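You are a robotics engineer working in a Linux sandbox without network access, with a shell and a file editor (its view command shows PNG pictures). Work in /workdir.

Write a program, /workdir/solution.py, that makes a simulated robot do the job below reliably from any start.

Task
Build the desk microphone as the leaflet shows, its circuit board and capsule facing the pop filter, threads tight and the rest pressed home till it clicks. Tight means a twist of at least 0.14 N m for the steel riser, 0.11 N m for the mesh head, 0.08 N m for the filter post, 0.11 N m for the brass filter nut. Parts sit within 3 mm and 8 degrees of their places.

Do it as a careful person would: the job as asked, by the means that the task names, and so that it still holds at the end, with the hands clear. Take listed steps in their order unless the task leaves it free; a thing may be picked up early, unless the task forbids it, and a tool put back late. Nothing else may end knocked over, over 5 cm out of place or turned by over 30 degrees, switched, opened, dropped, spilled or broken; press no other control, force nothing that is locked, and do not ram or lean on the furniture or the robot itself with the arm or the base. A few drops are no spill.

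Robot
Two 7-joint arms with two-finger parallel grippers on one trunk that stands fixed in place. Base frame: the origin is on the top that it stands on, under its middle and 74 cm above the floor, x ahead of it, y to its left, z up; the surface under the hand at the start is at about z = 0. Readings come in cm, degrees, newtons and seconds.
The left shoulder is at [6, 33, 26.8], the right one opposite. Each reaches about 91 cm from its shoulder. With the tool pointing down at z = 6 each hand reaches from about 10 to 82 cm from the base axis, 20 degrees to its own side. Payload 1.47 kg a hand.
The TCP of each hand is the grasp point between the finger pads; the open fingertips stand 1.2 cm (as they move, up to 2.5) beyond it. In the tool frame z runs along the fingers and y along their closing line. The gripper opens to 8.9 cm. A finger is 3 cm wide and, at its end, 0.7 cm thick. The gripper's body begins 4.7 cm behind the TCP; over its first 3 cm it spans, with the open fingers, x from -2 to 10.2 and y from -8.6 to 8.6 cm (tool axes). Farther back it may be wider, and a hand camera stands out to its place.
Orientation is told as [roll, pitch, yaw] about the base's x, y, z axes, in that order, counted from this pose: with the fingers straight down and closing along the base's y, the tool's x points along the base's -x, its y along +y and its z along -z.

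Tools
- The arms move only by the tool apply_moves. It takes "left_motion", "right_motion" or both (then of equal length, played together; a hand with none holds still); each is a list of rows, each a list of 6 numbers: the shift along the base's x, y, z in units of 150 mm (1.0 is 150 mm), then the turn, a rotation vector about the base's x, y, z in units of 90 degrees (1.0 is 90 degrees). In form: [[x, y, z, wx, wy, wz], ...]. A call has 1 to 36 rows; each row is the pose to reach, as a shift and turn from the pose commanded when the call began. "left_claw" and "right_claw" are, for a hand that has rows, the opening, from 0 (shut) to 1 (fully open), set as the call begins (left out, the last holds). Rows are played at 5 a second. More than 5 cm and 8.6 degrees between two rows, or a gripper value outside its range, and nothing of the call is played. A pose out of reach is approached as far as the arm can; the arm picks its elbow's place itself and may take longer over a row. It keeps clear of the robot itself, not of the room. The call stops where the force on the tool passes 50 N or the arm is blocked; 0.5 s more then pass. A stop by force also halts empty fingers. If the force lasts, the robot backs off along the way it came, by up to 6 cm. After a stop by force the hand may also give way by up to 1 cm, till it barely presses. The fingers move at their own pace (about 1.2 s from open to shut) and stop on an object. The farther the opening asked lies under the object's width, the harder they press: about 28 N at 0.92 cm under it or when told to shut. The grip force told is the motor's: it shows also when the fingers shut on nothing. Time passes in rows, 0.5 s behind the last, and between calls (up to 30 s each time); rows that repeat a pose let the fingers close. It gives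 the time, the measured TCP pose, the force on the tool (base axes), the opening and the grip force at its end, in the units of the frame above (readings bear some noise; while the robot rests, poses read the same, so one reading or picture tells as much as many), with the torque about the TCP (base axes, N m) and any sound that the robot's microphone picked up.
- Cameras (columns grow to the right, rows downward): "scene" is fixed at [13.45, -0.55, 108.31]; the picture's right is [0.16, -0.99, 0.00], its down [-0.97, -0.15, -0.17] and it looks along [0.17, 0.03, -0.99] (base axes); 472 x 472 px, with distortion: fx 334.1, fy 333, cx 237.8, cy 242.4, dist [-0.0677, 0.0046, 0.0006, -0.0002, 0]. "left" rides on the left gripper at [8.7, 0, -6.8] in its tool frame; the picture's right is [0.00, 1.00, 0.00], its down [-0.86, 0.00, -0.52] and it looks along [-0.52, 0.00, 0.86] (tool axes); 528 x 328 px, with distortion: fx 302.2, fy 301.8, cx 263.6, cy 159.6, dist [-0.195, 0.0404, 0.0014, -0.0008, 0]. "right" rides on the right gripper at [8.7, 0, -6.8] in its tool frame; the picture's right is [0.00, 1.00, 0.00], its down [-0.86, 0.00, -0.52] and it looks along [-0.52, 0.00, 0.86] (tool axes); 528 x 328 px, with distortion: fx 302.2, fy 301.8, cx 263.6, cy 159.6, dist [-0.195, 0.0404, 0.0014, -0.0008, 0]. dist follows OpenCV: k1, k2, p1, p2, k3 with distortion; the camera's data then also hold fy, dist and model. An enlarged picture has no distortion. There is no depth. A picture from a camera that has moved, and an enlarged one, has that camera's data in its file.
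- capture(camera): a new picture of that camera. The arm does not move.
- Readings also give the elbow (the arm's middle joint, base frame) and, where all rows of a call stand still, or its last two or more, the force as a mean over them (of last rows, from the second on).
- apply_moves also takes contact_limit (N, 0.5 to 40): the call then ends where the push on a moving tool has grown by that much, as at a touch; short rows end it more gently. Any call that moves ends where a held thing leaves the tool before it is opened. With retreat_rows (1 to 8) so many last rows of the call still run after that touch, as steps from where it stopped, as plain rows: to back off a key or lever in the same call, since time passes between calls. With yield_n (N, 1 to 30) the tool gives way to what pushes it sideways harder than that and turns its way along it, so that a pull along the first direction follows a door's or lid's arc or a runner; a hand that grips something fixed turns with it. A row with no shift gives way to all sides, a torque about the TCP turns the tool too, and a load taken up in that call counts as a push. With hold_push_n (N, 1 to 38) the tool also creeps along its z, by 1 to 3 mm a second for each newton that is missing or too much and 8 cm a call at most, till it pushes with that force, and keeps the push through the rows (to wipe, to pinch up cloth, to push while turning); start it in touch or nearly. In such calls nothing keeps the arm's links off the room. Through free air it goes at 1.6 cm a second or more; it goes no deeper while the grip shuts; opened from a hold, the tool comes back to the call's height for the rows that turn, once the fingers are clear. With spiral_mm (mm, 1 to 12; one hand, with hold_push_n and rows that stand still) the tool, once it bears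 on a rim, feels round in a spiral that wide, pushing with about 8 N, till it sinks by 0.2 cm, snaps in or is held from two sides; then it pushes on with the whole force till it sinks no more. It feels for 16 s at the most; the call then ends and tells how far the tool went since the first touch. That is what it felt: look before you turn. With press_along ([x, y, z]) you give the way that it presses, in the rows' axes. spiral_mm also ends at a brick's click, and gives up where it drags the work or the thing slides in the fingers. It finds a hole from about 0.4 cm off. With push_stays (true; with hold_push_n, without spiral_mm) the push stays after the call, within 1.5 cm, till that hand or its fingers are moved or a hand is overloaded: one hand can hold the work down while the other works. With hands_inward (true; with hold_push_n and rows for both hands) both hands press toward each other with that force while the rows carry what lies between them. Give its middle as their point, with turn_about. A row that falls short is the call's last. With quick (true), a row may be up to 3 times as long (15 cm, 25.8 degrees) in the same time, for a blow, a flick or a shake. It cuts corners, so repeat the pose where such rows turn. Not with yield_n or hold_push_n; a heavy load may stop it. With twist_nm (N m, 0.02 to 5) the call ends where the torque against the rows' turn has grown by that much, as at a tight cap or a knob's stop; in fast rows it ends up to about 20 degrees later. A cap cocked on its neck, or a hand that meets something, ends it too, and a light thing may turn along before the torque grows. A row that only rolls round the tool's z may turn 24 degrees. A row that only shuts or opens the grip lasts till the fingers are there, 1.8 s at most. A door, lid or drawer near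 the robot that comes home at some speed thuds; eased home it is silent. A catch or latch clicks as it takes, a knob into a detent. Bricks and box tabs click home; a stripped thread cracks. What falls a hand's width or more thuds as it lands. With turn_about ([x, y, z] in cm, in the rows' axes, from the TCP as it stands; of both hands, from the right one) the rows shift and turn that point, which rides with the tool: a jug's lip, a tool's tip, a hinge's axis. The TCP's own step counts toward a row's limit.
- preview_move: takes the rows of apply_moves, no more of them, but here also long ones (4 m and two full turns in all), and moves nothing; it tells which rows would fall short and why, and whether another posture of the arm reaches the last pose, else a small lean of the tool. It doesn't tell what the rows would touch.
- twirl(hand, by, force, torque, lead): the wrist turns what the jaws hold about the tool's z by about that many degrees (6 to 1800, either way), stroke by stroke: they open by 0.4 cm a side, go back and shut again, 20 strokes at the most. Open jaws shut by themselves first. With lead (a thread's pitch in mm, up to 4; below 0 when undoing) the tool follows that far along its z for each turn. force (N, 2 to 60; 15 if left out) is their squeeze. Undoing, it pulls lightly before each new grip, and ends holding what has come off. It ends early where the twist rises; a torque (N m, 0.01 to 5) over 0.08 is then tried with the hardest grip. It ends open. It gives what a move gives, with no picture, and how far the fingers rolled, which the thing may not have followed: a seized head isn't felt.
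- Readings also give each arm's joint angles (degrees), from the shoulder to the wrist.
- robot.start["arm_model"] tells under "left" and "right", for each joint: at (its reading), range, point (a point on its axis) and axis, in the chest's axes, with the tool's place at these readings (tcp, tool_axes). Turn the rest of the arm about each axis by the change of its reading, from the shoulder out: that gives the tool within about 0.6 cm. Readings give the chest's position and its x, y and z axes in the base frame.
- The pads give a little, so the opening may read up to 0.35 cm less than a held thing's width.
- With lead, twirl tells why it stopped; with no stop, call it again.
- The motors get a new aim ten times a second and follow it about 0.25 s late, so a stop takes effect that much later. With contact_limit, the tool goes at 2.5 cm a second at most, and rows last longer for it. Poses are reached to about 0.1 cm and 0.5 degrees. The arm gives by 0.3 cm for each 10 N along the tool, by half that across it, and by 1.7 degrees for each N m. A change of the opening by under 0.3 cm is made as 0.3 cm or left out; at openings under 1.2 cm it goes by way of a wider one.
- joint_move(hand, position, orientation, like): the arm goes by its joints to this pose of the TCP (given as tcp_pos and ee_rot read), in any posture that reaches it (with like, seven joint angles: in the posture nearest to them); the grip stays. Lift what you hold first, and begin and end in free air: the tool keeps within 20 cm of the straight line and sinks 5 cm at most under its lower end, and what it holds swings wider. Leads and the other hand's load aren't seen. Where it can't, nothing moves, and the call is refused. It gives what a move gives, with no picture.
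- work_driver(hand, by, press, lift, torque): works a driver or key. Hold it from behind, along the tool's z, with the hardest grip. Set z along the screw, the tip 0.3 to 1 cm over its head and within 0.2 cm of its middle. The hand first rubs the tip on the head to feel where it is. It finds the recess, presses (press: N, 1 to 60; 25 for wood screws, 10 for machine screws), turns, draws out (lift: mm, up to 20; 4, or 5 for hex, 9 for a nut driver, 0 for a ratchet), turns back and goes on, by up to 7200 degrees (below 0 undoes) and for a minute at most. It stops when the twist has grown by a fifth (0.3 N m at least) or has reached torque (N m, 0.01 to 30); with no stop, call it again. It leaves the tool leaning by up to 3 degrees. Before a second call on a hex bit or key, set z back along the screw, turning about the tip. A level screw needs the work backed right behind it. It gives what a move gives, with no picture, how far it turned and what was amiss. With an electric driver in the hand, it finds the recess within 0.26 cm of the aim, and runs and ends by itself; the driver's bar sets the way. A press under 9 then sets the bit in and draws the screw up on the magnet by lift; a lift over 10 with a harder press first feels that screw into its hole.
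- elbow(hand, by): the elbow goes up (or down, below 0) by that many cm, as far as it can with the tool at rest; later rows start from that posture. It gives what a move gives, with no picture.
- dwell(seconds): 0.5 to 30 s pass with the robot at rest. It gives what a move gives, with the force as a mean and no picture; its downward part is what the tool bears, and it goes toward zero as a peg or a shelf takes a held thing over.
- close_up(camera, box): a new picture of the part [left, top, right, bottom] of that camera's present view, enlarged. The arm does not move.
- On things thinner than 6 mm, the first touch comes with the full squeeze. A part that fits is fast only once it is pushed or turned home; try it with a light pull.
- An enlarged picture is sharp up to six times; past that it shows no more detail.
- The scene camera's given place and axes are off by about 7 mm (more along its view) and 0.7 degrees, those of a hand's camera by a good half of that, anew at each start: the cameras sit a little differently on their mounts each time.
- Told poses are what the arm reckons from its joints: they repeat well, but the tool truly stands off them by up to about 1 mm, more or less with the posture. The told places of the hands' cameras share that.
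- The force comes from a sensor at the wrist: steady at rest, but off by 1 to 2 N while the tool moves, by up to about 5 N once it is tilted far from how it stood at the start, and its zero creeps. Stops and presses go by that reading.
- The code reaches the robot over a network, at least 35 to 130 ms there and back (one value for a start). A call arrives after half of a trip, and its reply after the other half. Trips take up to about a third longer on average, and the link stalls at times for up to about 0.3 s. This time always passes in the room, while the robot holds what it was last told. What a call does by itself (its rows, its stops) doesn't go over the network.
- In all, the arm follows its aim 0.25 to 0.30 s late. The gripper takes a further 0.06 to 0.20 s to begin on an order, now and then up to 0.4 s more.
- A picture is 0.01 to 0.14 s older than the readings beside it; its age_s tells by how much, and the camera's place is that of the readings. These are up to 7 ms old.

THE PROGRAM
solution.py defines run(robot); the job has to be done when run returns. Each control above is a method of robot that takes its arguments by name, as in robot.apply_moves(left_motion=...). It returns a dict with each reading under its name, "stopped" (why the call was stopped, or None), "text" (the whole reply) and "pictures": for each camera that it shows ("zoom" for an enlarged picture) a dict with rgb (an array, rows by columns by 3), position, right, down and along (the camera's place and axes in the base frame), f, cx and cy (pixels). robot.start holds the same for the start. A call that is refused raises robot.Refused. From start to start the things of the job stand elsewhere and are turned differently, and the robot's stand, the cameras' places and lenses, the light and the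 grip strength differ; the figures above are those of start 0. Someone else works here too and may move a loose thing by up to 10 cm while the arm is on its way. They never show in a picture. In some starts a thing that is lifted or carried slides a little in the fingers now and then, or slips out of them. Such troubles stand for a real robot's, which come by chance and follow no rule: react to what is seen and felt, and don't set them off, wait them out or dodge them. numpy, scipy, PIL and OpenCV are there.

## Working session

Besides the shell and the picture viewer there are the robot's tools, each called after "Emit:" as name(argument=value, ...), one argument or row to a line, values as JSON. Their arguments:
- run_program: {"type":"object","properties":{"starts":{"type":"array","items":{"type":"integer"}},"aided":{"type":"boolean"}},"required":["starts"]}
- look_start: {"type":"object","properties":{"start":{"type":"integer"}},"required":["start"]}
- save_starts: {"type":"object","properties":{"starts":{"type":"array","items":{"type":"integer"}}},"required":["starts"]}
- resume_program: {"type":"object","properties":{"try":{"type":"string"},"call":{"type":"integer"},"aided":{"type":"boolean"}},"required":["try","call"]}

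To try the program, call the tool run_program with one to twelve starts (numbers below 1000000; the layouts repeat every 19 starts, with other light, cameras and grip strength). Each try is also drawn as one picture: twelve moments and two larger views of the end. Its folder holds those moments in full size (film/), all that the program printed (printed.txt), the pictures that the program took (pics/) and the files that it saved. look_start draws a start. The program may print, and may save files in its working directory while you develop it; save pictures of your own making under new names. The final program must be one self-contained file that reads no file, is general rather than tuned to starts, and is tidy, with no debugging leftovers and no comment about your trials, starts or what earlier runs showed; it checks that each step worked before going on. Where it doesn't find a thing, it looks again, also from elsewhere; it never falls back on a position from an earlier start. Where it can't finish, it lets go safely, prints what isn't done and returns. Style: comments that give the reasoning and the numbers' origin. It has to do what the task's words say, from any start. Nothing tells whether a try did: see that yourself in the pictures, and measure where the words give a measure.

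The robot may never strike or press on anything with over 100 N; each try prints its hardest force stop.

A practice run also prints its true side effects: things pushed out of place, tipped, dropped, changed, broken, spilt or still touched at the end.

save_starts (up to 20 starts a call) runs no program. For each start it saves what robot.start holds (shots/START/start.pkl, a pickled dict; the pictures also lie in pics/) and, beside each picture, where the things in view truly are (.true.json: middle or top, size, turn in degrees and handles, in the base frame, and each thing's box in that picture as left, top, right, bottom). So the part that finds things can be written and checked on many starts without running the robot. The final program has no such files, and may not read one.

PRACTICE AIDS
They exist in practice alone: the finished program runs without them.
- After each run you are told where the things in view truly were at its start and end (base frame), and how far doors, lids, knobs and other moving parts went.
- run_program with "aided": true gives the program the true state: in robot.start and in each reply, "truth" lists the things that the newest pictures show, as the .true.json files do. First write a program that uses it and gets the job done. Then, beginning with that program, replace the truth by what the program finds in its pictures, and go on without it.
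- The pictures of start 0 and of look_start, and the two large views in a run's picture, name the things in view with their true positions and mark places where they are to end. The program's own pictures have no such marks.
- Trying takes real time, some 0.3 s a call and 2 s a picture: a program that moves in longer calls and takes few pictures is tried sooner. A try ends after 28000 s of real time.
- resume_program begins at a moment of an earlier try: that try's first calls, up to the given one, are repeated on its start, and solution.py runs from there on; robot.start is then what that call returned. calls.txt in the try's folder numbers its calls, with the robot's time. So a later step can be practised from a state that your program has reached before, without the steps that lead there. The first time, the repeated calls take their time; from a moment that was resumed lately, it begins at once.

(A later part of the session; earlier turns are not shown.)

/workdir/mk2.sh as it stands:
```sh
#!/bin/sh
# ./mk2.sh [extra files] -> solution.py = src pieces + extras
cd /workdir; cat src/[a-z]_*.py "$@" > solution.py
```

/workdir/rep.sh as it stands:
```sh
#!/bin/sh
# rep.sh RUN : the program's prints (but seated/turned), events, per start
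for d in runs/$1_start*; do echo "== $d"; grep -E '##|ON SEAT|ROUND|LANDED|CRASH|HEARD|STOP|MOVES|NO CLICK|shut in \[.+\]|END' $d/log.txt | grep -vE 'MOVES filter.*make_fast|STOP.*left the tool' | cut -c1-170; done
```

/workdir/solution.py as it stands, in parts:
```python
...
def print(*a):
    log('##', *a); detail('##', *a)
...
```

```bash
cd /workdir; ./rep.sh 063 | cut -c1-130 | grep -v MOVES; grep -h calibrate runs/063_start*/log.txt | awk '{print $5}' | sort | uniq -c; for d in runs/063_start*; do echo "$(basename $d) $(grep -h 'turned' $d/log.txt | sed 's/.*turned \([a-z]*\) \([0-9]*\) twist/\1/' | tr '\n' ' ') $(grep -h FINAL $d/log.txt | grep -o 'frame [^;]*\|board [^;]*\|capsule [^;]*\|filter [^;]*\|deck [^;]*' | sed 's/ t0//' | tr -s ' \n' ' ')"; done
```

```text
== runs/063_start304
[844 1422s] END real 2927 s cpu 50 s 120 views
== runs/063_start312
[49 60s]    shut in ['frame']
[427 728s] ## Setback: the capsule slipped out of the fingers.
[447 756s] ## Setback: the capsule slipped out of the fingers.
[966 1647s] END real 3446 s cpu 74 s 149 views
== runs/063_start313
[98 168s]    shut in ['frame', 'deck']
[133 241s] ## Setback: the deck has shifted in the fingers.
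[982 1712s] END real 3865 s cpu 68 s 158 views
== runs/063_start314
[54 82s] ## Setback: the left arm can't take the riser that way.
[57 108s] ## Setback: the right arm can't take the riser that way.
[59 114s] ## Setback: the right arm can't take the riser that way.
[233 425s] ## Setback: the frame has been moved.
[287 506s] ## Setback: the board slipped out of the fingers.
[939 1613s] END real 3609 s cpu 93 s 142 views
== runs/063_start315
[922 1502s] END real 3347 s cpu 62 s 121 views
== runs/063_start316
[48 63s]    shut in ['capsule', 'head']
[219 367s] ## Setback: the head has been moved.
[320 538s] ## Setback: the sleeve slipped out of the fingers.
[390 658s] ## Setback: the deck slipped out of the fingers.
[622 1076s] ## Setback: the post has shifted in the fingers.
[726 1258s] ## Setback: the filter slipped out of the fingers.
[987 1684s] END real 3344 s cpu 65 s 151 views
== runs/063_start317
[854 1456s] END real 3046 s cpu 57 s 121 views
== runs/063_start402
[852 1395s] END real 2914 s cpu 58 s 125 views
== runs/063_start418
[82 121s] ## Setback: the riser slipped out of the fingers.
[514 865s] ## Setback: the head has been moved.
[917 1565s] END real 3250 s cpu 57 s 137 views
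== runs/063_start438
[57 78s] ## Setback: the riser lies otherwise than it seemed.
[68 95s] ## Setback: the riser lies otherwise than it seemed.
[844 1381s] END real 2825 s cpu 64 s 127 views
== runs/063_start440
[876 1526s] END real 3438 s cpu 56 s 123 views
== runs/063_start449
[47 58s]    shut in ['capsule', 'head']
[344 564s] ## Setback: the deck slipped out of the fingers.
[895 1488s] END real 2888 s cpu 60 s 133 views
     24 True
063_start304 riser 0.200 head 0.180 post 0.180 nut 0.200  frame [0. 0. 0.] y-3 board [0. 0. 0.] y-3 deck [0. 0. 0.] capsule [0. 0. 0.] y-3 filter [ 0.2 -0. 0.1] y0 
063_start312 riser 0.210 head 0.180 post 0.190 nut 0.170  frame [ 0. -0. 0.] y0 board [ 0. -0. 0.] y0 deck [ 0. -0. 0.] capsule [ 0. -0. 0.] y0 filter [0.2 0. 0.1] y0 
063_start313 riser 0.230 head 0.210 post 0.170 nut 0.200  frame [-0. -0. 0.] y0 board [-0. -0. 0.] y-1 deck [-0. -0. 0.] capsule [-0. -0. 0.] y0 filter [ 0.1 -0. 0.1] y1 
063_start314 riser 0.220 head 0.190 post 0.170 nut 0.160  frame [0. 0. 0.] y0 board [0.1 0. 0. ] y0 deck [0. 0. 0.] capsule [0. 0. 0.] y0 filter [0.2 0. 0.1] y1 
063_start315 riser 0.210 head 0.180 post 0.180 nut 0.190  frame [-0. 0.1 0. ] y-1 board [ 0. -0. 0.] y0 deck [-0. 0.1 0. ] capsule [-0. 0.1 0. ] y0 filter [0.1 0.1 0.1] y0 
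063_start316 riser 0.210 head 0.180 post 0.170 nut 0.180  frame [ 0.1 -0. 0. ] y-1 board [ 0.1 -0. 0. ] y-1 deck [ 0.1 -0. 0. ] capsule [ 0.1 -0. 0. ] y0 filter [ 0.2 -0.1 0.1] y0 
063_start317 riser 0.200 head 0.180 post 0.160 nut 0.170  frame [0. 0. 0.] y0 board [ 0. -0.1 0. ] y0 deck [0. 0. 0.] capsule [0. 0. 0.] y0 filter [0.2 0. 0.1] y1 
063_start402 riser 0.200 head 0.180 post 0.180 nut 0.170  frame [-0. 0. 0.] y1 board [-0. -0. 0.] y1 deck [-0. 0. 0.] capsule [-0. 0. 0.] y0 filter [0.1 0.1 0.1] y1 
063_start418 riser 0.220 head 0.190 post 0.180 nut 0.200  frame [0.1 0. 0. ] y0 board [-0. 0. 0.] y0 deck [0.1 0. 0. ] capsule [0.1 0. 0. ] y0 filter [0.1 0.1 0.1] y1 
063_start438 riser 0.200 head 0.190 post 0.180 nut 0.180  frame [ 0.1 -0. 0. ] y0 board [-0. -0.1 0. ] y0 deck [ 0.1 -0. 0. ] capsule [ 0.1 -0. 0. ] y-1 filter [ 0.1 -0. 0.1] y1 
063_start440 riser 0.250 head 0.180 post 0.170 nut 0.180  frame [0. 0. 0.] y0 board [0. 0.1 0. ] y-1 deck [0. 0. 0.] capsule [0. 0. 0.] y1 filter [0.1 0.1 0.1] y1 
063_start449 riser 0.210 head 0.180 post 0.180 nut 0.170  frame [-0. -0. 0.] y0 board [-0. -0. 0.] y0 deck [-0. -0. 0.] capsule [-0. -0. 0.] y0 filter [ 0.1 -0.1 0.1] y0 
```

```bash
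cd /workdir && ./mk2.sh && cp solution.py /tmp/final_064.py && rm -rf /tmp/src_064 && cp -r src /tmp/src_064 && grep -c "development only\|truth\|open(\|pickle" solution.py; python3 -c "import solution; print(solution.run)"; awk 'length>130' solution.py | wc -l; ls runs | grep -c "start5[01][0-9]$"
```

```text
0
<function run at 0x7f5a48f20e00>
0
0
```

Emit:
run_program(
  starts=[502,503,504,505,506,507,508,509,510,511,512,513],
)

```text
start 502: the program ran to its end; ended at 1617 s after 993 calls; force stops 0; side effects: none; picture: runs/064_start502/film.png
truly, at the start (base frame, cm): cast microphone foot middle [36.5, 10.7, 1.4], turned -107.0 degrees; circuit board middle [50.3, 44.7, 2.0], turned 59.0 degrees; blue body sleeve middle [35.1, 25.7, 2.5], turned -94.0 degrees; red trim ring middle [25.1, 26.5, 0.3], turned 70.0 degrees; pop filter middle [61.4, -11.4, 3.9], turned -34.0 degrees; steel riser middle [45.1, 37.8, 1.1], turned 2.0 degrees; shock mount middle [49.3, 53.7, 1.3], turned 77.0 degrees; microphone frame middle [43.3, 29.1, 2.0], turned 177.0 degrees; copper capsule deck middle [49.8, 4.5, 1.4], turned -177.0 degrees; gold capsule middle [53.8, -19.7, 0.7], turned 62.0 degrees; mesh head middle [34.8, -2.7, 2.1], turned -2.0 degrees; filter post middle [51.2, -1.6, 7.2], turned -67.0 degrees; brass filter nut middle [24.3, 6.1, 0.7], turned 103.0 degrees; leaflet middle [67.3, 30.7, 13.3], turned -88.0 degrees; solder station heat knob middle [63.0, -34.1, 2.8], turned to 0.0 degrees (shut 0.0, open 270.0)
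truly, at the end (base frame, cm): cast microphone foot middle [36.5, 10.7, 1.4], turned -107.0 degrees; blue body sleeve middle [36.1, 12.8, 11.8], turned 159.0 degrees; red trim ring middle [36.1, 12.7, 14.9], turned -38.0 degrees; pop filter middle [35.4, 4.8, 17.7], turned -107.0 degrees; steel riser middle [36.1, 12.8, 4.1], turned 24.0 degrees; shock mount middle [36.1, 12.8, 6.9], turned -30.0 degrees; microphone frame middle [36.1, 12.8, 10.6], turned -107.0 degrees; copper capsule deck middle [36.1, 12.8, 15.3], turned 75.0 degrees; mesh head middle [36.1, 12.8, 17.9], turned 70.0 degrees; filter post middle [39.1, 3.7, 8.8], turned -45.0 degrees; brass filter nut middle [39.1, 3.7, 15.6], turned 117.0 degrees
truly, parts that move: solder station heat knob turns from 0 (shut) to 270 (open) degrees: 0 at the start, 0 to 0 on the way, 0 at the end
Setback: the jaws missed the riser.

start 503: the program ran to its end; ended at 1619 s after 942 calls; force stops 0; side effects: none; picture: runs/064_start503/film.png
truly, at the start (base frame, cm): cast microphone foot middle [17.3, -13.1, 1.4], turned -12.0 degrees; circuit board middle [32.5, 8.3, 2.0], turned -14.0 degrees; blue body sleeve middle [44.7, 40.3, 2.5], turned 61.0 degrees; red trim ring middle [21.7, -26.6, 0.3], turned -137.0 degrees; pop filter middle [24.4, -34.9, 3.9], turned -74.0 degrees; steel riser middle [45.6, -14.3, 1.1], turned 86.0 degrees; shock mount middle [18.6, 14.7, 1.3], turned 78.0 degrees; microphone frame middle [11.5, 0.6, 2.0], turned -86.0 degrees; copper capsule deck middle [11.4, -25.3, 1.4], turned 85.0 degrees; gold capsule middle [44.5, -32.2, 0.7], turned -129.0 degrees; mesh head middle [27.5, -46.9, 2.1], turned -44.0 degrees; filter post middle [41.9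, -24.8, 7.2], turned -74.0 degrees; brass filter nut middle [30.5, -18.2, 0.7], turned -62.0 degrees; leaflet middle [63.2, 10.6, 13.3], turned -90.0 degrees; solder station heat knob middle [58.0, -54.1, 2.8], turned to 0.0 degrees (shut 0.0, open 270.0); solder station middle [65.2, -60.2, 6.8], turned -100.0 degrees
truly, at the end (base frame, cm): cast microphone foot middle [17.3, -13.1, 1.4], turned -12.0 degrees; blue body sleeve middle [15.2, -13.7, 11.8], turned 49.0 degrees; red trim ring middle [15.2, -13.7, 14.9], turned -109.0 degrees; pop filter middle [23.2, -13.7, 17.7], turned -11.0 degrees; steel riser middle [15.3, -13.7, 4.1], turned 170.0 degrees; shock mount middle [15.3, -13.7, 6.9], turned 65.0 degrees; microphone frame middle [15.3, -13.7, 10.6], turned 168.0 degrees; copper capsule deck middle [15.3, -13.7, 15.3], turned 92.0 degrees; mesh head middle [15.3, -13.7, 17.9], turned -46.0 degrees; filter post middle [24.0, -9.8, 8.8], turned 24.0 degrees; brass filter nut middle [24.0, -9.8, 15.6], turned -111.0 degrees
truly, parts that move: solder station heat knob turns from 0 (shut) to 270 (open) degrees: 0 at the start, 0 to 0 on the way, 0 at the end

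start 504: the program ran to its end; ended at 1541 s after 913 calls; force stops 0; side effects: none; picture: runs/064_start504/film.png
truly, at the start (base frame, cm): cast microphone foot middle [28.2, 2.2, 1.4], turned -106.0 degrees; circuit board middle [33.9, 36.4, 2.0], turned -161.0 degrees; blue body sleeve middle [27.7, 43.7, 2.5], turned -161.0 degrees; pop filter middle [49.8, -2.5, 3.9], turned -164.0 degrees; steel riser middle [15.7, 25.8, 1.1], turned -159.0 degrees; shock mount middle [38.8, 20.3, 1.3], turned 71.0 degrees; microphone frame middle [24.0, 19.7, 2.0], turned -57.0 degrees; gold capsule middle [43.0, -35.9, 0.7], turned -169.0 degrees; mesh head middle [14.5, -11.0, 2.1], turned 86.0 degrees; filter post middle [39.0, -14.7, 7.2], turned -80.0 degrees; brass filter nut middle [29.2, -25.1, 0.7], turned -172.0 degrees; solder station heat knob middle [58.0, -49.1, 2.8], turned to 0.0 degrees (shut 0.0, open 270.0); solder station middle [65.2, -55.2, 6.8], turned -100.0 degrees; leaflet middle [61.5, 28.3, 13.3], turned -91.0 degrees
truly, at the end (base frame, cm): cast microphone foot middle [28.2, 2.2, 1.4], turned -107.0 degrees; blue body sleeve middle [27.8, 4.3, 11.8], turned 92.0 degrees; red trim ring middle [27.8, 4.3, 14.9], turned 31.0 degrees; pop filter middle [27.2, -3.7, 17.7], turned -106.0 degrees; steel riser middle [27.8, 4.3, 4.1], turned -135.0 degrees; shock mount middle [27.8, 4.3, 6.9], turned -36.0 degrees; microphone frame middle [27.8, 4.3, 10.6], turned 72.0 degrees; copper capsule deck middle [27.8, 4.3, 15.3], turned 165.0 degrees; mesh head middle [27.8, 4.3, 17.9], turned 72.0 degrees; filter post middle [30.9, -4.8, 8.8], turned -87.0 degrees; brass filter nut middle [30.9, -4.8, 15.6], turned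 150.0 degrees
truly, parts that move: solder station heat knob turns from 0 (shut) to 270 (open) degrees: 0 at the start, 0 to 0 on the way, 0 at the end
Setback: the right arm can't take the riser that way.
Setback: the right arm can't take the riser that way.
Setback: the left arm can't take the riser that way.

start 505: the program ran to its end; ended at 1535 s after 956 calls; force stops 0; side effects: none; picture: runs/064_start505/film.png
truly, at the start (base frame, cm): cast microphone foot middle [17.1, 9.2, 1.4], turned 160.0 degrees; circuit board middle [44.0, 16.5, 2.0], turned -58.0 degrees; blue body sleeve middle [39.5, 32.4, 2.5], turned -42.0 degrees; red trim ring middle [36.6, -8.8, 0.3], turned 145.0 degrees; pop filter middle [10.4, -20.5, 3.9], turned -160.0 degrees; steel riser middle [31.6, 26.8, 1.1], turned -151.0 degrees; shock mount middle [21.5, -9.5, 1.3], turned 135.0 degrees; microphone frame middle [47.3, 5.3, 2.0], turned 74.0 degrees; copper capsule deck middle [34.5, 0.6, 1.4], turned -24.0 degrees; gold capsule middle [36.4, -33.1, 0.7], turned 172.0 degrees; mesh head middle [55.9, -16.0, 2.1], turned -14.0 degrees; filter post middle [42.8, -16.6, 7.2], turned -124.0 degrees; brass filter nut middle [29.8, -20.0, 0.7], turned 11.0 degrees; leaflet middle [67.2, 14.4, 13.3], turned -89.0 degrees; solder station heat knob middle [63.0, -54.1, 2.8], turned to 0.0 degrees (shut 0.0, open 270.0); solder station middle [70.2, -60.2, 6.8], turned -100.0 degrees
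truly, at the end (base frame, cm): cast microphone foot middle [17.1, 9.1, 1.4], turned 159.0 degrees; blue body sleeve middle [19.2, 9.4, 11.8], turned 117.0 degrees; red trim ring middle [19.2, 9.4, 14.9], turned -57.0 degrees; pop filter middle [11.3, 10.5, 17.7], turned 160.0 degrees; steel riser middle [19.2, 9.4, 4.1], turned -14.0 degrees; shock mount middle [19.2, 9.4, 6.9], turned -65.0 degrees; microphone frame middle [19.2, 9.4, 10.6], turned 159.0 degrees; copper capsule deck middle [19.2, 9.4, 15.3], turned 136.0 degrees; mesh head middle [19.2, 9.4, 17.9], turned -157.0 degrees; filter post middle [9.9, 6.9, 8.8], turned -95.0 degrees; brass filter nut middle [9.9, 6.9, 15.6], turned 140.0 degrees
truly, parts that move: solder station heat knob turns from 0 (shut) to 270 (open) degrees: 0 at the start, 0 to 0 on the way, 0 at the end
Setback: the jaws missed the head.

start 506: the program ran to its end; ended at 1435 s after 874 calls; force stops 0; side effects: none; picture: runs/064_start506/film.png
truly, at the start (base frame, cm): cast microphone foot middle [33.4, -4.0, 1.4], turned -94.0 degrees; circuit board middle [47.3, -1.0, 2.0], turned 101.0 degrees; blue body sleeve middle [37.5, 15.1, 2.5], turned 9.0 degrees; red trim ring middle [38.5, -28.8, 0.3], turned -75.0 degrees; pop filter middle [56.8, -33.9, 3.9], turned 60.0 degrees; steel riser middle [26.4, -22.5, 1.1], turned 39.0 degrees; shock mount middle [55.0, -6.3, 1.3], turned -9.0 degrees; microphone frame middle [48.5, 8.2, 2.0], turned 72.0 degrees; copper capsule deck middle [20.9, -7.4, 1.4], turned 159.0 degrees; gold capsule middle [37.5, -19.9, 0.7], turned 51.0 degrees; mesh head middle [44.1, -9.0, 2.1], turned -92.0 degrees; filter post middle [49.2, -16.4, 7.2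], turned -94.0 degrees; brass filter nut middle [40.0, -51.8, 0.7], turned -52.0 degrees; solder station heat knob middle [63.0, -54.1, 2.8], turned to 0.0 degrees (shut 0.0, open 270.0); leaflet middle [67.1, 19.9, 13.3], turned -89.0 degrees; solder station middle [70.2, -60.2, 6.8], turned -100.0 degrees
truly, at the end (base frame, cm): cast microphone foot middle [33.4, -4.0, 1.4], turned -94.0 degrees; circuit board middle [32.5, -2.1, 11.8], turned -94.0 degrees; blue body sleeve middle [32.5, -2.1, 11.8], turned -85.0 degrees; red trim ring middle [32.6, -2.0, 14.9], turned -170.0 degrees; pop filter middle [33.6, -10.1, 17.7], turned -94.0 degrees; steel riser middle [32.6, -2.1, 4.1], turned 137.0 degrees; shock mount middle [32.6, -2.1, 6.9], turned -103.0 degrees; microphone frame middle [32.6, -2.1, 10.6], turned -94.0 degrees; copper capsule deck middle [32.6, -2.1, 15.3], turned 64.0 degrees; mesh head middle [32.6, -2.1, 17.9], turned 94.0 degrees; filter post middle [37.6, -10.3, 8.8], turned -89.0 degrees; brass filter nut middle [37.6, -10.3, 15.6], turned 157.0 degrees
truly, parts that move: solder station heat knob turns from 0 (shut) to 270 (open) degrees: 0 at the start, 0 to 0 on the way, 0 at the end

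start 507: the program ran to its end; ended at 1460 s after 887 calls; force stops 0; side effects: none; picture: runs/064_start507/film.png
truly, at the start (base frame, cm): cast microphone foot middle [41.1, 6.7, 1.4], turned -17.0 degrees; circuit board middle [21.4, -1.5, 2.0], turned 165.0 degrees; blue body sleeve middle [23.6, 43.0, 2.5], turned 6.0 degrees; red trim ring middle [16.7, -21.7, 0.3], turned 23.0 degrees; pop filter middle [28.6, -27.4, 3.9], turned 30.0 degrees; steel riser middle [43.7, 24.4, 1.1], turned 159.0 degrees; shock mount middle [41.1, 35.1, 1.3], turned 51.0 degrees; microphone frame middle [30.6, 29.9, 2.0], turned 30.0 degrees; copper capsule deck middle [24.6, 16.8, 1.4], turned 67.0 degrees; gold capsule middle [29.9, -8.6, 0.7], turned 122.0 degrees; mesh head middle [49.1, -20.5, 2.1], turned -112.0 degrees; filter post middle [53.6, -9.7, 7.2], turned -110.0 degrees; brass filter nut middle [21.2, 4.1, 0.7], turned -83.0 degrees; leaflet middle [66.7, 25.8, 13.3], turned -90.0 degrees; solder station heat knob middle [63.0, -44.1, 2.8], turned to 0.0 degrees (shut 0.0, open 270.0)
truly, at the end (base frame, cm): cast microphone foot middle [41.2, 6.7, 1.4], turned -17.0 degrees; blue body sleeve middle [39.1, 6.3, 11.8], turned -10.0 degrees; red trim ring middle [39.1, 6.4, 14.9], turned 5.0 degrees; pop filter middle [47.1, 5.6, 17.7], turned -17.0 degrees; steel riser middle [39.1, 6.3, 4.1], turned 170.0 degrees; shock mount middle [39.1, 6.3, 6.9], turned 34.0 degrees; microphone frame middle [39.1, 6.3, 10.6], turned 164.0 degrees; copper capsule deck middle [39.1, 6.3, 15.3], turned 37.0 degrees; gold capsule middle [39.1, 6.3, 17.8], turned 163.0 degrees; mesh head middle [39.1, 6.3, 17.9], turned -61.0 degrees;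 filter post middle [48.2, 9.4, 8.8], turned -36.0 degrees; brass filter nut middle [48.2, 9.4, 15.6], turned -85.0 degrees
truly, parts that move: solder station heat knob turns from 0 (shut) to 270 (open) degrees: 0 at the start, 0 to 0 on the way, 0 at the end
Setback: the jaws missed the deck.

start 508: the program ran to its end; ended at 1786 s after 1018 calls; force stops 0; side effects: none; picture: runs/064_start508/film.png
truly, at the start (base frame, cm): cast microphone foot middle [41.9, -0.4, 1.4], turned 175.0 degrees; circuit board middle [42.0, 10.5, 2.0], turned 28.0 degrees; blue body sleeve middle [22.9, 10.7, 2.5], turned -112.0 degrees; red trim ring middle [22.5, -34.4, 0.3], turned 178.0 degrees; pop filter middle [38.7, -20.0, 3.9], turned -164.0 degrees; steel riser middle [18.0, -2.3, 1.1], turned 83.0 degrees; shock mount middle [25.9, 41.7, 1.3], turned -147.0 degrees; microphone frame middle [45.1, 17.7, 2.0], turned -129.0 degrees; copper capsule deck middle [22.2, -12.5, 1.4], turned 18.0 degrees; gold capsule middle [49.1, -15.3, 0.7], turned -66.0 degrees; mesh head middle [27.0, -24.4, 2.1], turned -93.0 degrees; filter post middle [55.8, -2.0, 7.2], turned -113.0 degrees; brass filter nut middle [56.7, -27.7, 0.7], turned 164.0 degrees; leaflet middle [63.5, 25.3, 13.3], turned -88.0 degrees; solder station heat knob middle [63.0, -44.1, 2.8], turned to 0.0 degrees (shut 0.0, open 270.0)
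truly, at the end (base frame, cm): cast microphone foot middle [41.9, -0.4, 1.4], turned 175.0 degrees; blue body sleeve middle [43.9, 0.4, 11.8], turned 63.0 degrees; red trim ring middle [43.9, 0.4, 14.9], turned 105.0 degrees; pop filter middle [35.9, -0.5, 17.7], turned 175.0 degrees; steel riser middle [43.9, 0.4, 4.1], turned -170.0 degrees; shock mount middle [43.9, 0.4, 6.9], turned 28.0 degrees; microphone frame middle [43.9, 0.4, 10.6], turned 175.0 degrees; copper capsule deck middle [43.9, 0.4, 15.3], turned -158.0 degrees; gold capsule middle [43.9, 0.4, 17.8], turned -5.0 degrees; mesh head middle [43.9, 0.4, 17.9], turned -112.0 degrees; filter post middle [35.6, -4.4, 8.8], turned 62.0 degrees; brass filter nut middle [35.6, -4.4, 15.6], turned -108.0 degrees
truly, parts that move: solder station heat knob turns from 0 (shut) to 270 (open) degrees: 0 at the start, 0 to 0 on the way, 0 at the end
Setback: the riser slipped out of the fingers.
Setback: the frame has been moved.
Setback: the frame lies otherwise than it seemed.
Setback: the frame isn't where it was.
Setback: the capsule slipped out of the fingers.
Setback: the head slipped out of the fingers.
Setback: the filter slipped out of the fingers.

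start 509: the program ran to its end; ended at 1432 s after 854 calls; force stops 0; side effects: none; picture: runs/064_start509/film.png
truly, at the start (base frame, cm): cast microphone foot middle [39.4, 1.2, 1.4], turned -156.0 degrees; circuit board middle [36.6, 35.2, 2.0], turned 179.0 degrees; blue body sleeve middle [38.4, 51.7, 2.5], turned 53.0 degrees; red trim ring middle [18.2, 10.4, 0.3], turned 125.0 degrees; pop filter middle [22.9, -29.6, 3.9], turned -12.0 degrees; steel riser middle [27.2, 19.5, 1.1], turned -7.0 degrees; shock mount middle [15.0, 22.1, 1.3], turned 118.0 degrees; microphone frame middle [40.9, 25.4, 2.0], turned 94.0 degrees; copper capsule deck middle [24.5, -16.5, 1.4], turned -60.0 degrees; gold capsule middle [46.6, -23.0, 0.7], turned -83.0 degrees; mesh head middle [14.8, -23.9, 2.1], turned 37.0 degrees; filter post middle [52.3, -12.8, 7.2], turned -57.0 degrees; brass filter nut middle [26.5, -9.5, 0.7], turned 81.0 degrees; leaflet middle [64.0, 17.4, 13.3], turned -93.0 degrees; solder station heat knob middle [63.0, -44.1, 2.8], turned to 0.0 degrees (shut 0.0, open 270.0)
truly, at the end (base frame, cm): cast microphone foot middle [39.5, 1.1, 1.4], turned -155.0 degrees; blue body sleeve middle [40.8, 2.8, 11.8], turned -101.0 degrees; red trim ring middle [40.8, 2.8, 14.9], turned -30.0 degrees; pop filter middle [34.3, -1.9, 17.7], turned -155.0 degrees; steel riser middle [40.8, 2.8, 4.1], turned 63.0 degrees; shock mount middle [40.8, 2.8, 6.9], turned -39.0 degrees; microphone frame middle [40.8, 2.8, 10.6], turned -156.0 degrees; copper capsule deck middle [40.8, 2.8, 15.3], turned 165.0 degrees; mesh head middle [40.8, 2.8, 17.9], turned -158.0 degrees; filter post middle [36.1, -5.5, 8.8], turned -31.0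 degrees; brass filter nut middle [36.1, -5.5, 15.6], turned 81.0 degrees
truly, parts that move: solder station heat knob turns from 0 (shut) to 270 (open) degrees: 0 at the start, 0 to 0 on the way, 0 at the end
Setback: the frame slipped out of the fingers.
Setback: the head slipped out of the fingers.

start 510: the program ran to its end; ended at 1452 s after 860 calls; force stops 0; side effects: none; picture: runs/064_start510/film.png
truly, at the start (base frame, cm): cast microphone foot middle [31.4, -3.7, 1.4], turned -138.0 degrees; circuit board middle [23.9, 18.7, 2.0], turned 77.0 degrees; blue body sleeve middle [35.2, 20.5, 2.5], turned 84.0 degrees; red trim ring middle [25.3, -28.6, 0.3], turned -110.0 degrees; pop filter middle [48.7, -16.8, 3.9], turned 104.0 degrees; steel riser middle [48.4, 2.2, 1.1], turned -149.0 degrees; shock mount middle [41.6, 28.8, 1.3], turned -58.0 degrees; copper capsule deck middle [33.0, -26.8, 1.4], turned 74.0 degrees; gold capsule middle [43.8, -26.0, 0.7], turned 94.0 degrees; mesh head middle [64.3, -8.8, 2.1], turned 75.0 degrees; filter post middle [55.1, -6.8, 7.2], turned -83.0 degrees; brass filter nut middle [28.9, -20.1, 0.7], turned -36.0 degrees; leaflet middle [67.9, 25.9, 13.3], turned -90.0 degrees; solder station heat knob middle [63.0, -44.1, 2.8], turned to 0.0 degrees (shut 0.0, open 270.0)
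truly, at the end (base frame, cm): cast microphone foot middle [31.4, -3.7, 1.4], turned -138.0 degrees; blue body sleeve middle [32.1, -1.7, 11.8], turned -54.0 degrees; red trim ring middle [32.2, -1.6, 14.9], turned 112.0 degrees; pop filter middle [27.4, -8.1, 17.7], turned -137.0 degrees; steel riser middle [32.2, -1.7, 4.1], turned 52.0 degrees; shock mount middle [32.2, -1.7, 6.9], turned 164.0 degrees; microphone frame middle [32.2, -1.7, 10.6], turned 42.0 degrees; copper capsule deck middle [32.2, -1.7, 15.3], turned -64.0 degrees; mesh head middle [32.2, -1.7, 17.9], turned 46.0 degrees; filter post middle [30.1, -11.1, 8.8], turned -102.0 degrees; brass filter nut middle [30.1, -11.1, 15.6], turned -24.0 degrees
truly, parts that move: solder station heat knob turns from 0 (shut) to 270 (open) degrees: 0 at the start, 0 to 0 on the way, 0 at the end
Setback: a move of the right arm was refused (it found no way there; nothing moved).

start 511: the program ran to its end; ended at 1523 s after 861 calls; force stops 0; side effects: none; picture: runs/064_start511/film.png
truly, at the start (base frame, cm): cast microphone foot middle [24.4, 9.2, 1.4], turned 3.0 degrees; circuit board middle [17.0, 24.1, 2.0], turned 0.0 degrees; blue body sleeve middle [9.2, 7.4, 2.5], turned -33.0 degrees; red trim ring middle [38.3, 6.3, 0.3], turned -65.0 degrees; pop filter middle [48.2, -23.1, 3.9], turned 130.0 degrees; steel riser middle [41.8, -0.1, 1.1], turned 174.0 degrees; shock mount middle [49.5, 33.2, 1.3], turned 142.0 degrees; microphone frame middle [38.1, 18.9, 2.0], turned -28.0 degrees; copper capsule deck middle [23.1, -2.7, 1.4], turned -21.0 degrees; gold capsule middle [31.3, -4.5, 0.7], turned 44.0 degrees; mesh head middle [8.9, -8.0, 2.1], turned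 -77.0 degrees; filter post middle [48.1, -6.3, 7.2], turned -122.0 degrees; brass filter nut middle [49.0, -40.5, 0.7], turned 136.0 degrees; leaflet middle [67.0, 16.5, 13.3], turned -93.0 degrees
truly, at the end (base frame, cm): cast microphone foot middle [24.4, 9.2, 1.4], turned 3.0 degrees; blue body sleeve middle [22.6, 8.1, 11.8], turned -30.0 degrees; red trim ring middle [22.5, 8.2, 14.9], turned -62.0 degrees; pop filter middle [30.3, 10.2, 17.7], turned 3.0 degrees; steel riser middle [22.5, 8.1, 4.1], turned 146.0 degrees; shock mount middle [22.5, 8.1, 6.9], turned 145.0 degrees; microphone frame middle [22.5, 8.1, 10.6], turned -177.0 degrees; copper capsule deck middle [22.5, 8.1, 15.3], turned -20.0 degrees; gold capsule middle [22.5, 8.1, 17.8], turned -177.0 degrees; mesh head middle [22.5, 8.1, 17.9], turned 24.0 degrees; filter post middle [30.1, 14.1, 8.8], turned -57.0 degrees; brass filter nut middle [30.1, 14.1, 15.6], turned -138.0 degrees
truly, parts that move: solder station heat knob turns from 0 (shut) to 270 (open) degrees: 0 at the start, 0 to 0 on the way, 0 at the end
Setback: the right arm can't take the board that way.
Setback: the filter slipped out of the fingers.

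start 512: the program ran to its end; ended at 1660 s after 956 calls; force stops 0; side effects: none; picture: runs/064_start512/film.png
truly, at the start (base frame, cm): cast microphone foot middle [20.5, -1.2, 1.4], turned -5.0 degrees; circuit board middle [34.2, 28.0, 2.0], turned 169.0 degrees; blue body sleeve middle [34.7, 11.7, 2.5], turned 63.0 degrees; pop filter middle [4.6, -44.7, 3.9], turned -56.0 degrees; steel riser middle [14.6, 15.1, 1.1], turned -159.0 degrees; shock mount middle [34.9, 36.6, 1.3], turned 161.0 degrees; microphone frame middle [34.4, -5.8, 2.0], turned -56.0 degrees; copper capsule deck middle [43.2, -13.6, 1.4], turned -110.0 degrees; gold capsule middle [36.5, 4.6, 0.7], turned -103.0 degrees; mesh head middle [10.1, -19.6, 2.1], turned -12.0 degrees; filter post middle [26.6, -24.3, 7.2], turned -86.0 degrees; brass filter nut middle [24.6, -14.5, 0.7], turned -4.0 degrees; leaflet middle [58.5, 14.9, 13.3], turned -90.0 degrees
truly, at the end (base frame, cm): cast microphone foot middle [20.5, -1.2, 1.4], turned -5.0 degrees; blue body sleeve middle [18.6, -2.0, 11.8], turned 58.0 degrees; red trim ring middle [18.5, -2.0, 14.9], turned 167.0 degrees; pop filter middle [26.5, -1.0, 17.7], turned -5.0 degrees; steel riser middle [18.5, -2.0, 4.1], turned -117.0 degrees; shock mount middle [18.5, -2.0, 6.9], turned 156.0 degrees; microphone frame middle [18.5, -2.0, 10.6], turned -6.0 degrees; copper capsule deck middle [18.5, -2.0, 15.3], turned -118.0 degrees; mesh head middle [18.5, -2.0, 17.9], turned -95.0 degrees; filter post middle [26.8, 2.8, 8.8], turned 18.0 degrees; brass filter nut middle [26.8, 2.8, 15.6], turned 154.0 degrees
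truly, parts that move: solder station heat knob turns from 0 (shut) to 270 (open) degrees: 0 at the start, 0 to 0 on the way, 0 at the end
Setback: the left arm can't take the head that way.
Setback: the left arm can't take the head that way.
Setback: the head slipped out of the fingers.
Setback: the jaws missed the ring.

start 513: the program ran to its end; ended at 1762 s after 1044 calls; force stops 1, the hardest at 50 N; side effects: none; picture: runs/064_start513/film.png
truly, at the start (base frame, cm): cast microphone foot middle [40.1, 6.7, 1.4], turned 8.0 degrees; circuit board middle [22.9, 11.4, 2.0], turned -117.0 degrees; blue body sleeve middle [34.0, 32.1, 2.5], turned -63.0 degrees; red trim ring middle [11.5, -12.9, 0.3], turned 95.0 degrees; pop filter middle [39.6, -26.0, 3.9], turned 148.0 degrees; steel riser middle [20.9, 6.2, 1.1], turned 6.0 degrees; shock mount middle [35.5, 41.6, 1.3], turned 99.0 degrees; microphone frame middle [18.6, -2.4, 2.0], turned 58.0 degrees; copper capsule deck middle [27.2, -18.5, 1.4], turned -92.0 degrees; gold capsule middle [52.7, -20.6, 0.7], turned -24.0 degrees; mesh head middle [49.5, -9.1, 2.1], turned 176.0 degrees; filter post middle [57.5, -6.2, 7.2], turned -81.0 degrees; brass filter nut middle [35.0, -5.5, 0.7], turned -67.0 degrees; leaflet middle [65.6, 23.6, 13.3], turned -84.0 degrees
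truly, at the end (base frame, cm): cast microphone foot middle [40.1, 6.7, 1.4], turned 8.0 degrees; blue body sleeve middle [38.4, 5.4, 11.8], turned 154.0 degrees; red trim ring middle [38.3, 5.5, 14.9], turned 79.0 degrees; pop filter middle [45.9, 8.2, 17.7], turned 8.0 degrees; steel riser middle [38.4, 5.5, 4.1], turned 30.0 degrees; shock mount middle [38.4, 5.5, 6.9], turned 107.0 degrees; microphone frame middle [38.4, 5.5, 10.6], turned -171.0 degrees; copper capsule deck middle [38.4, 5.5, 15.3], turned -84.0 degrees; mesh head middle [38.4, 5.5, 17.9], turned -74.0 degrees; filter post middle [45.3, 12.1, 8.8], turned 27.0 degrees; brass filter nut middle [45.3, 12.1, 15.6], turned 76.0 degrees
truly, parts that move: solder station heat knob turns from 0 (shut) to 270 (open) degrees: 0 at the start, 0 to 0 on the way, 0 at the end
Setback: the riser slipped out of the fingers.
Setback: the sleeve slipped out of the fingers.
Setback: the capsule slipped out of the fingers.
Setback: the capsule slipped out of the fingers.
Setback: the ring slipped out of the fingers.
Setback: the right arm didn't get to where it was sent.
```

```bash
cd /workdir && python3 inner.py 064 '{502:(36.1,12.8,-107),503:(15.3,-13.7,-12),504:(27.8,4.3,-107),505:(19.2,9.4,159),506:(32.6,-2.1,-94),507:(39.1,6.3,-17),508:(43.9,0.4,175),509:(40.8,2.8,-155),510:(32.2,-1.7,-138),511:(22.5,8.1,3),512:(18.5,-2.0,-5),513:(38.4,5.5,8)}'; cmp solution.py /tmp/final_064.py && echo same; ls runs | tail -15
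```

```text
same
063_start438
063_start440
063_start449
064_start502
064_start503
064_start504
064_start505
064_start506
064_start507
064_start508
064_start509
064_start510
064_start511
064_start512
064_start513
```

```bash
cd /workdir && ls runs/064_start513; cat runs/064_start513/printed.txt; grep -n -i "stop\|force" runs/064_start513/calls.txt | head -40
```

```text
calls.txt
film
film.png
pics
printed.txt
solution.py
Setback: the riser slipped out of the fingers.
Setback: the sleeve slipped out of the fingers.
Setback: the capsule slipped out of the fingers.
Setback: the capsule slipped out of the fingers.
Setback: the ring slipped out of the fingers.
Setback: the right arm didn't get to where it was sent.
```

View /tmp/m.png

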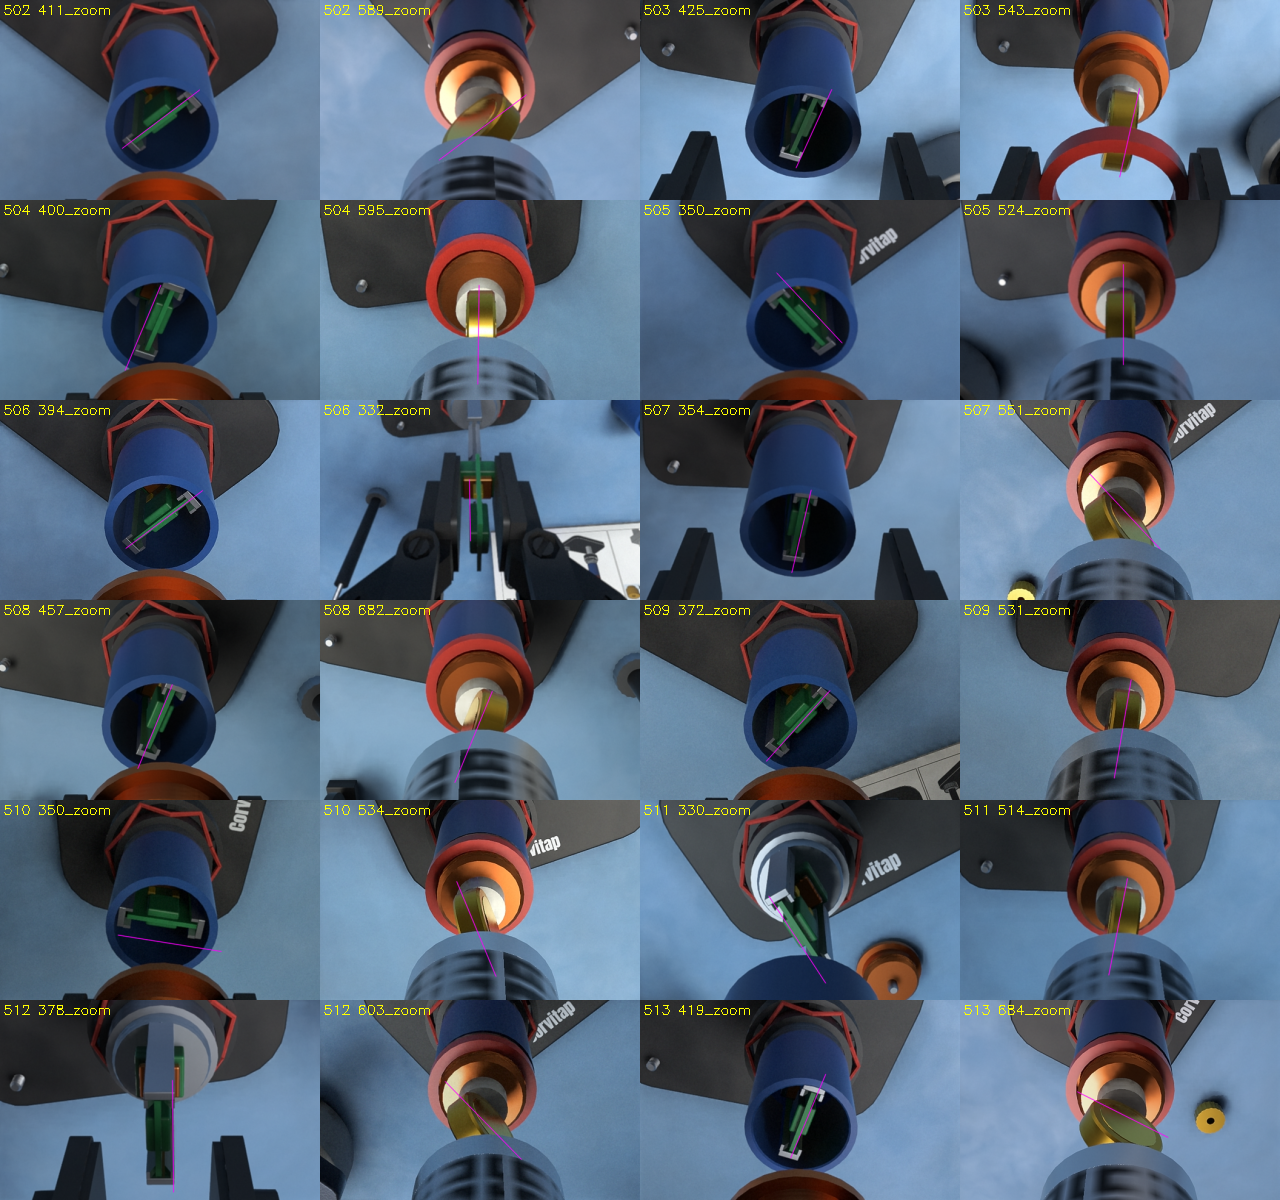

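View /workdir/runs/064_start513/film.png

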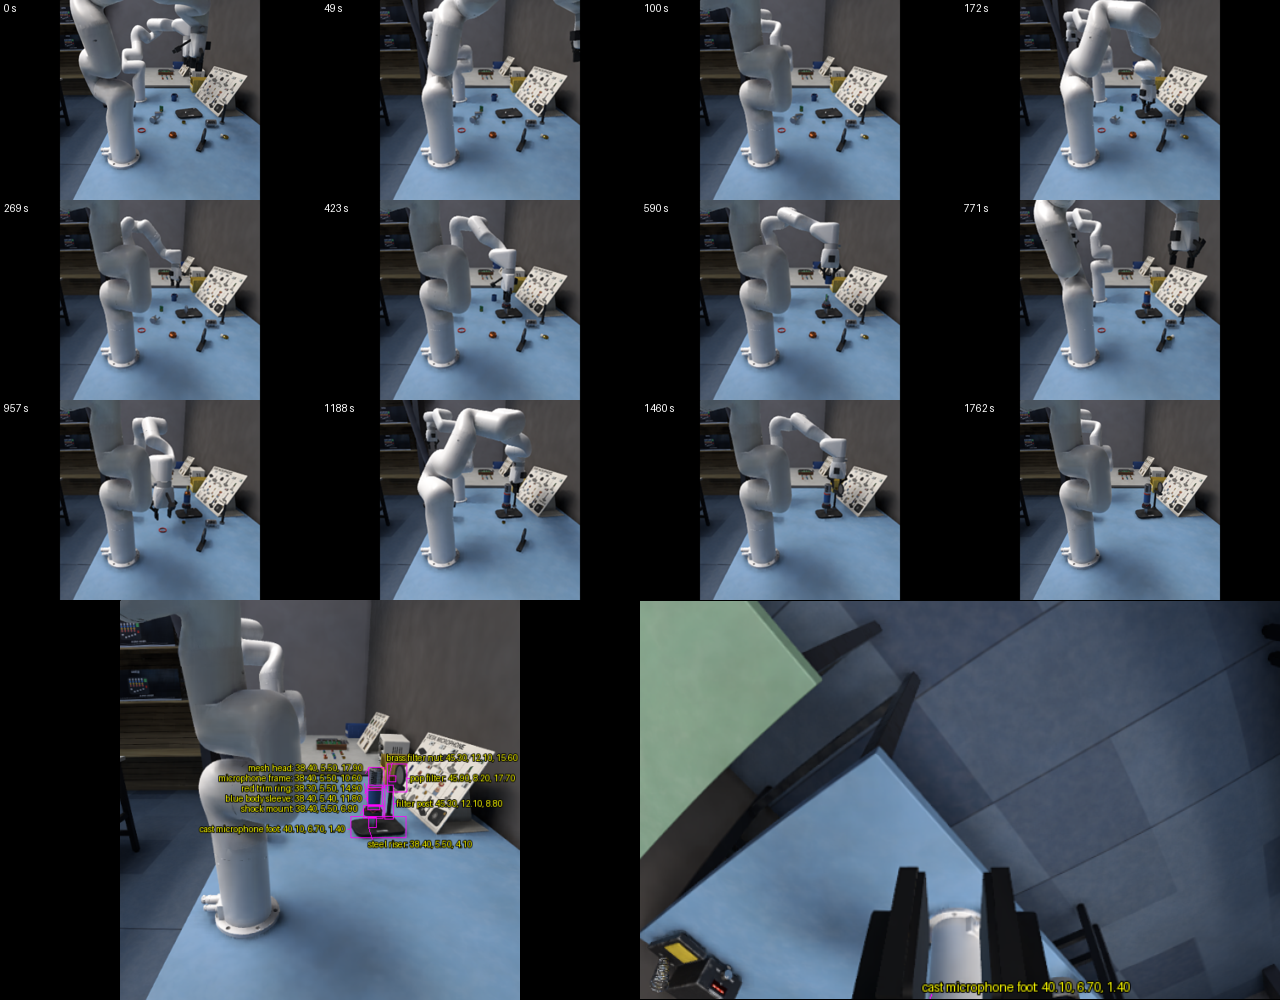

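```bash
cd /workdir && wc -l runs/064_start513/calls.txt; head -20 runs/064_start513/calls.txt; cat inner.py; wc -l solution.py; grep -n "didn't get to where" solution.py
```

```text
1044 runs/064_start513/calls.txt
1 1.6 s apply_moves
2 2.8 s apply_moves
3 7.1 s joint_move
4 10.8 s joint_move
5 11.6 s apply_moves
6 11.7 s capture
7 12.1 s close_up
8 12.2 s close_up
9 14.4 s apply_moves
10 14.5 s close_up
11 16.5 s apply_moves
12 16.6 s capture
13 17.5 s joint_move
14 17.6 s capture
15 17.7 s close_up
16 18.0 s close_up
17 19.3 s close_up
18 20.7 s close_up
19 21.5 s close_up
20 22.4 s close_up
"""inner.py RUN '{start: (x, y, foot yaw)}' : the program's last close pictures of the board and the capsule, with the yaw they should have."""
import sys, glob, json, cv2, numpy as np
run, ends = sys.argv[1], eval(sys.argv[2])
tiles = []
for s, (x, y, yaw) in ends.items():
    pics = []
    for j in sorted(glob.glob(f'runs/{run}_start{s}/pics/*.json'), key=lambda p: int(p.split('/')[-1].split('_')[0])):
        d = json.load(open(j)); 
        d = d.get('camera', d) if isinstance(d.get('camera'), dict) else d
        pics.append((j, d))
    def proj(d, P):
        R = np.array([d['right'], d['down'], d['along']]); c = (np.atleast_2d(P) - d['position']) @ R.T
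        return c[:, :2] / c[:, 2:] * d['f'] + [d['cx'], d['cy']], c[:, 2]
    for z, lo, hi in ((11.3, 0, 99), (17.0, 0, 99)):
        best = None
        for j, d in pics:
            if d['f'] < 400: continue
            im = None
            p, depth = proj(d, [x, y, z])
            if not 5 < depth[0] < 25: continue
            im = cv2.imread(j[:-5] + '.png'); h, w = im.shape[:2]
            if np.linalg.norm(p[0] - [w / 2, h / 2]) / d['f'] * depth[0] < 1.0 and (z > 15 or (cv2.inRange(cv2.cvtColor(im, cv2.COLOR_BGR2HSV), (50, 110, 50), (85, 255, 255)) > 0).mean() > 0.003): best = (j, d, im)
        if best is None: tiles.append(np.zeros((200, 320, 3), np.uint8)); continue
        j, d, im = best
        u = np.array([-np.sin(np.radians(yaw)), np.cos(np.radians(yaw)), 0]); top = 13.77 if z < 15 else 18.32
        p, _ = proj(d, np.array([x, y, top]) + np.outer([-1.9, 1.9], u))
        cv2.line(im, tuple(p[0].round().astype(int)), tuple(p[1].round().astype(int)), (255, 0, 255), 1, cv2.LINE_AA)
        im = cv2.resize(im, (320, 200), interpolation=cv2.INTER_AREA)
        cv2.putText(im, f"{s} {j.split('/')[-1][:-5]}", (3, 14), 0, 0.45, (0, 255, 255), 1); tiles.append(im)
while len(tiles) % 4: tiles.append(tiles[0] * 0)
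cv2.imwrite('/tmp/m.png', np.vstack([np.hstack(tiles[i:i + 4]) for i in range(0, len(tiles), 4)]))
2351 solution.py
933:                raise Setback(f"the {self.side} arm didn't get to where it was sent")
1003:            raise Setback(f"the {self.side} arm didn't get to where it was sent")
```

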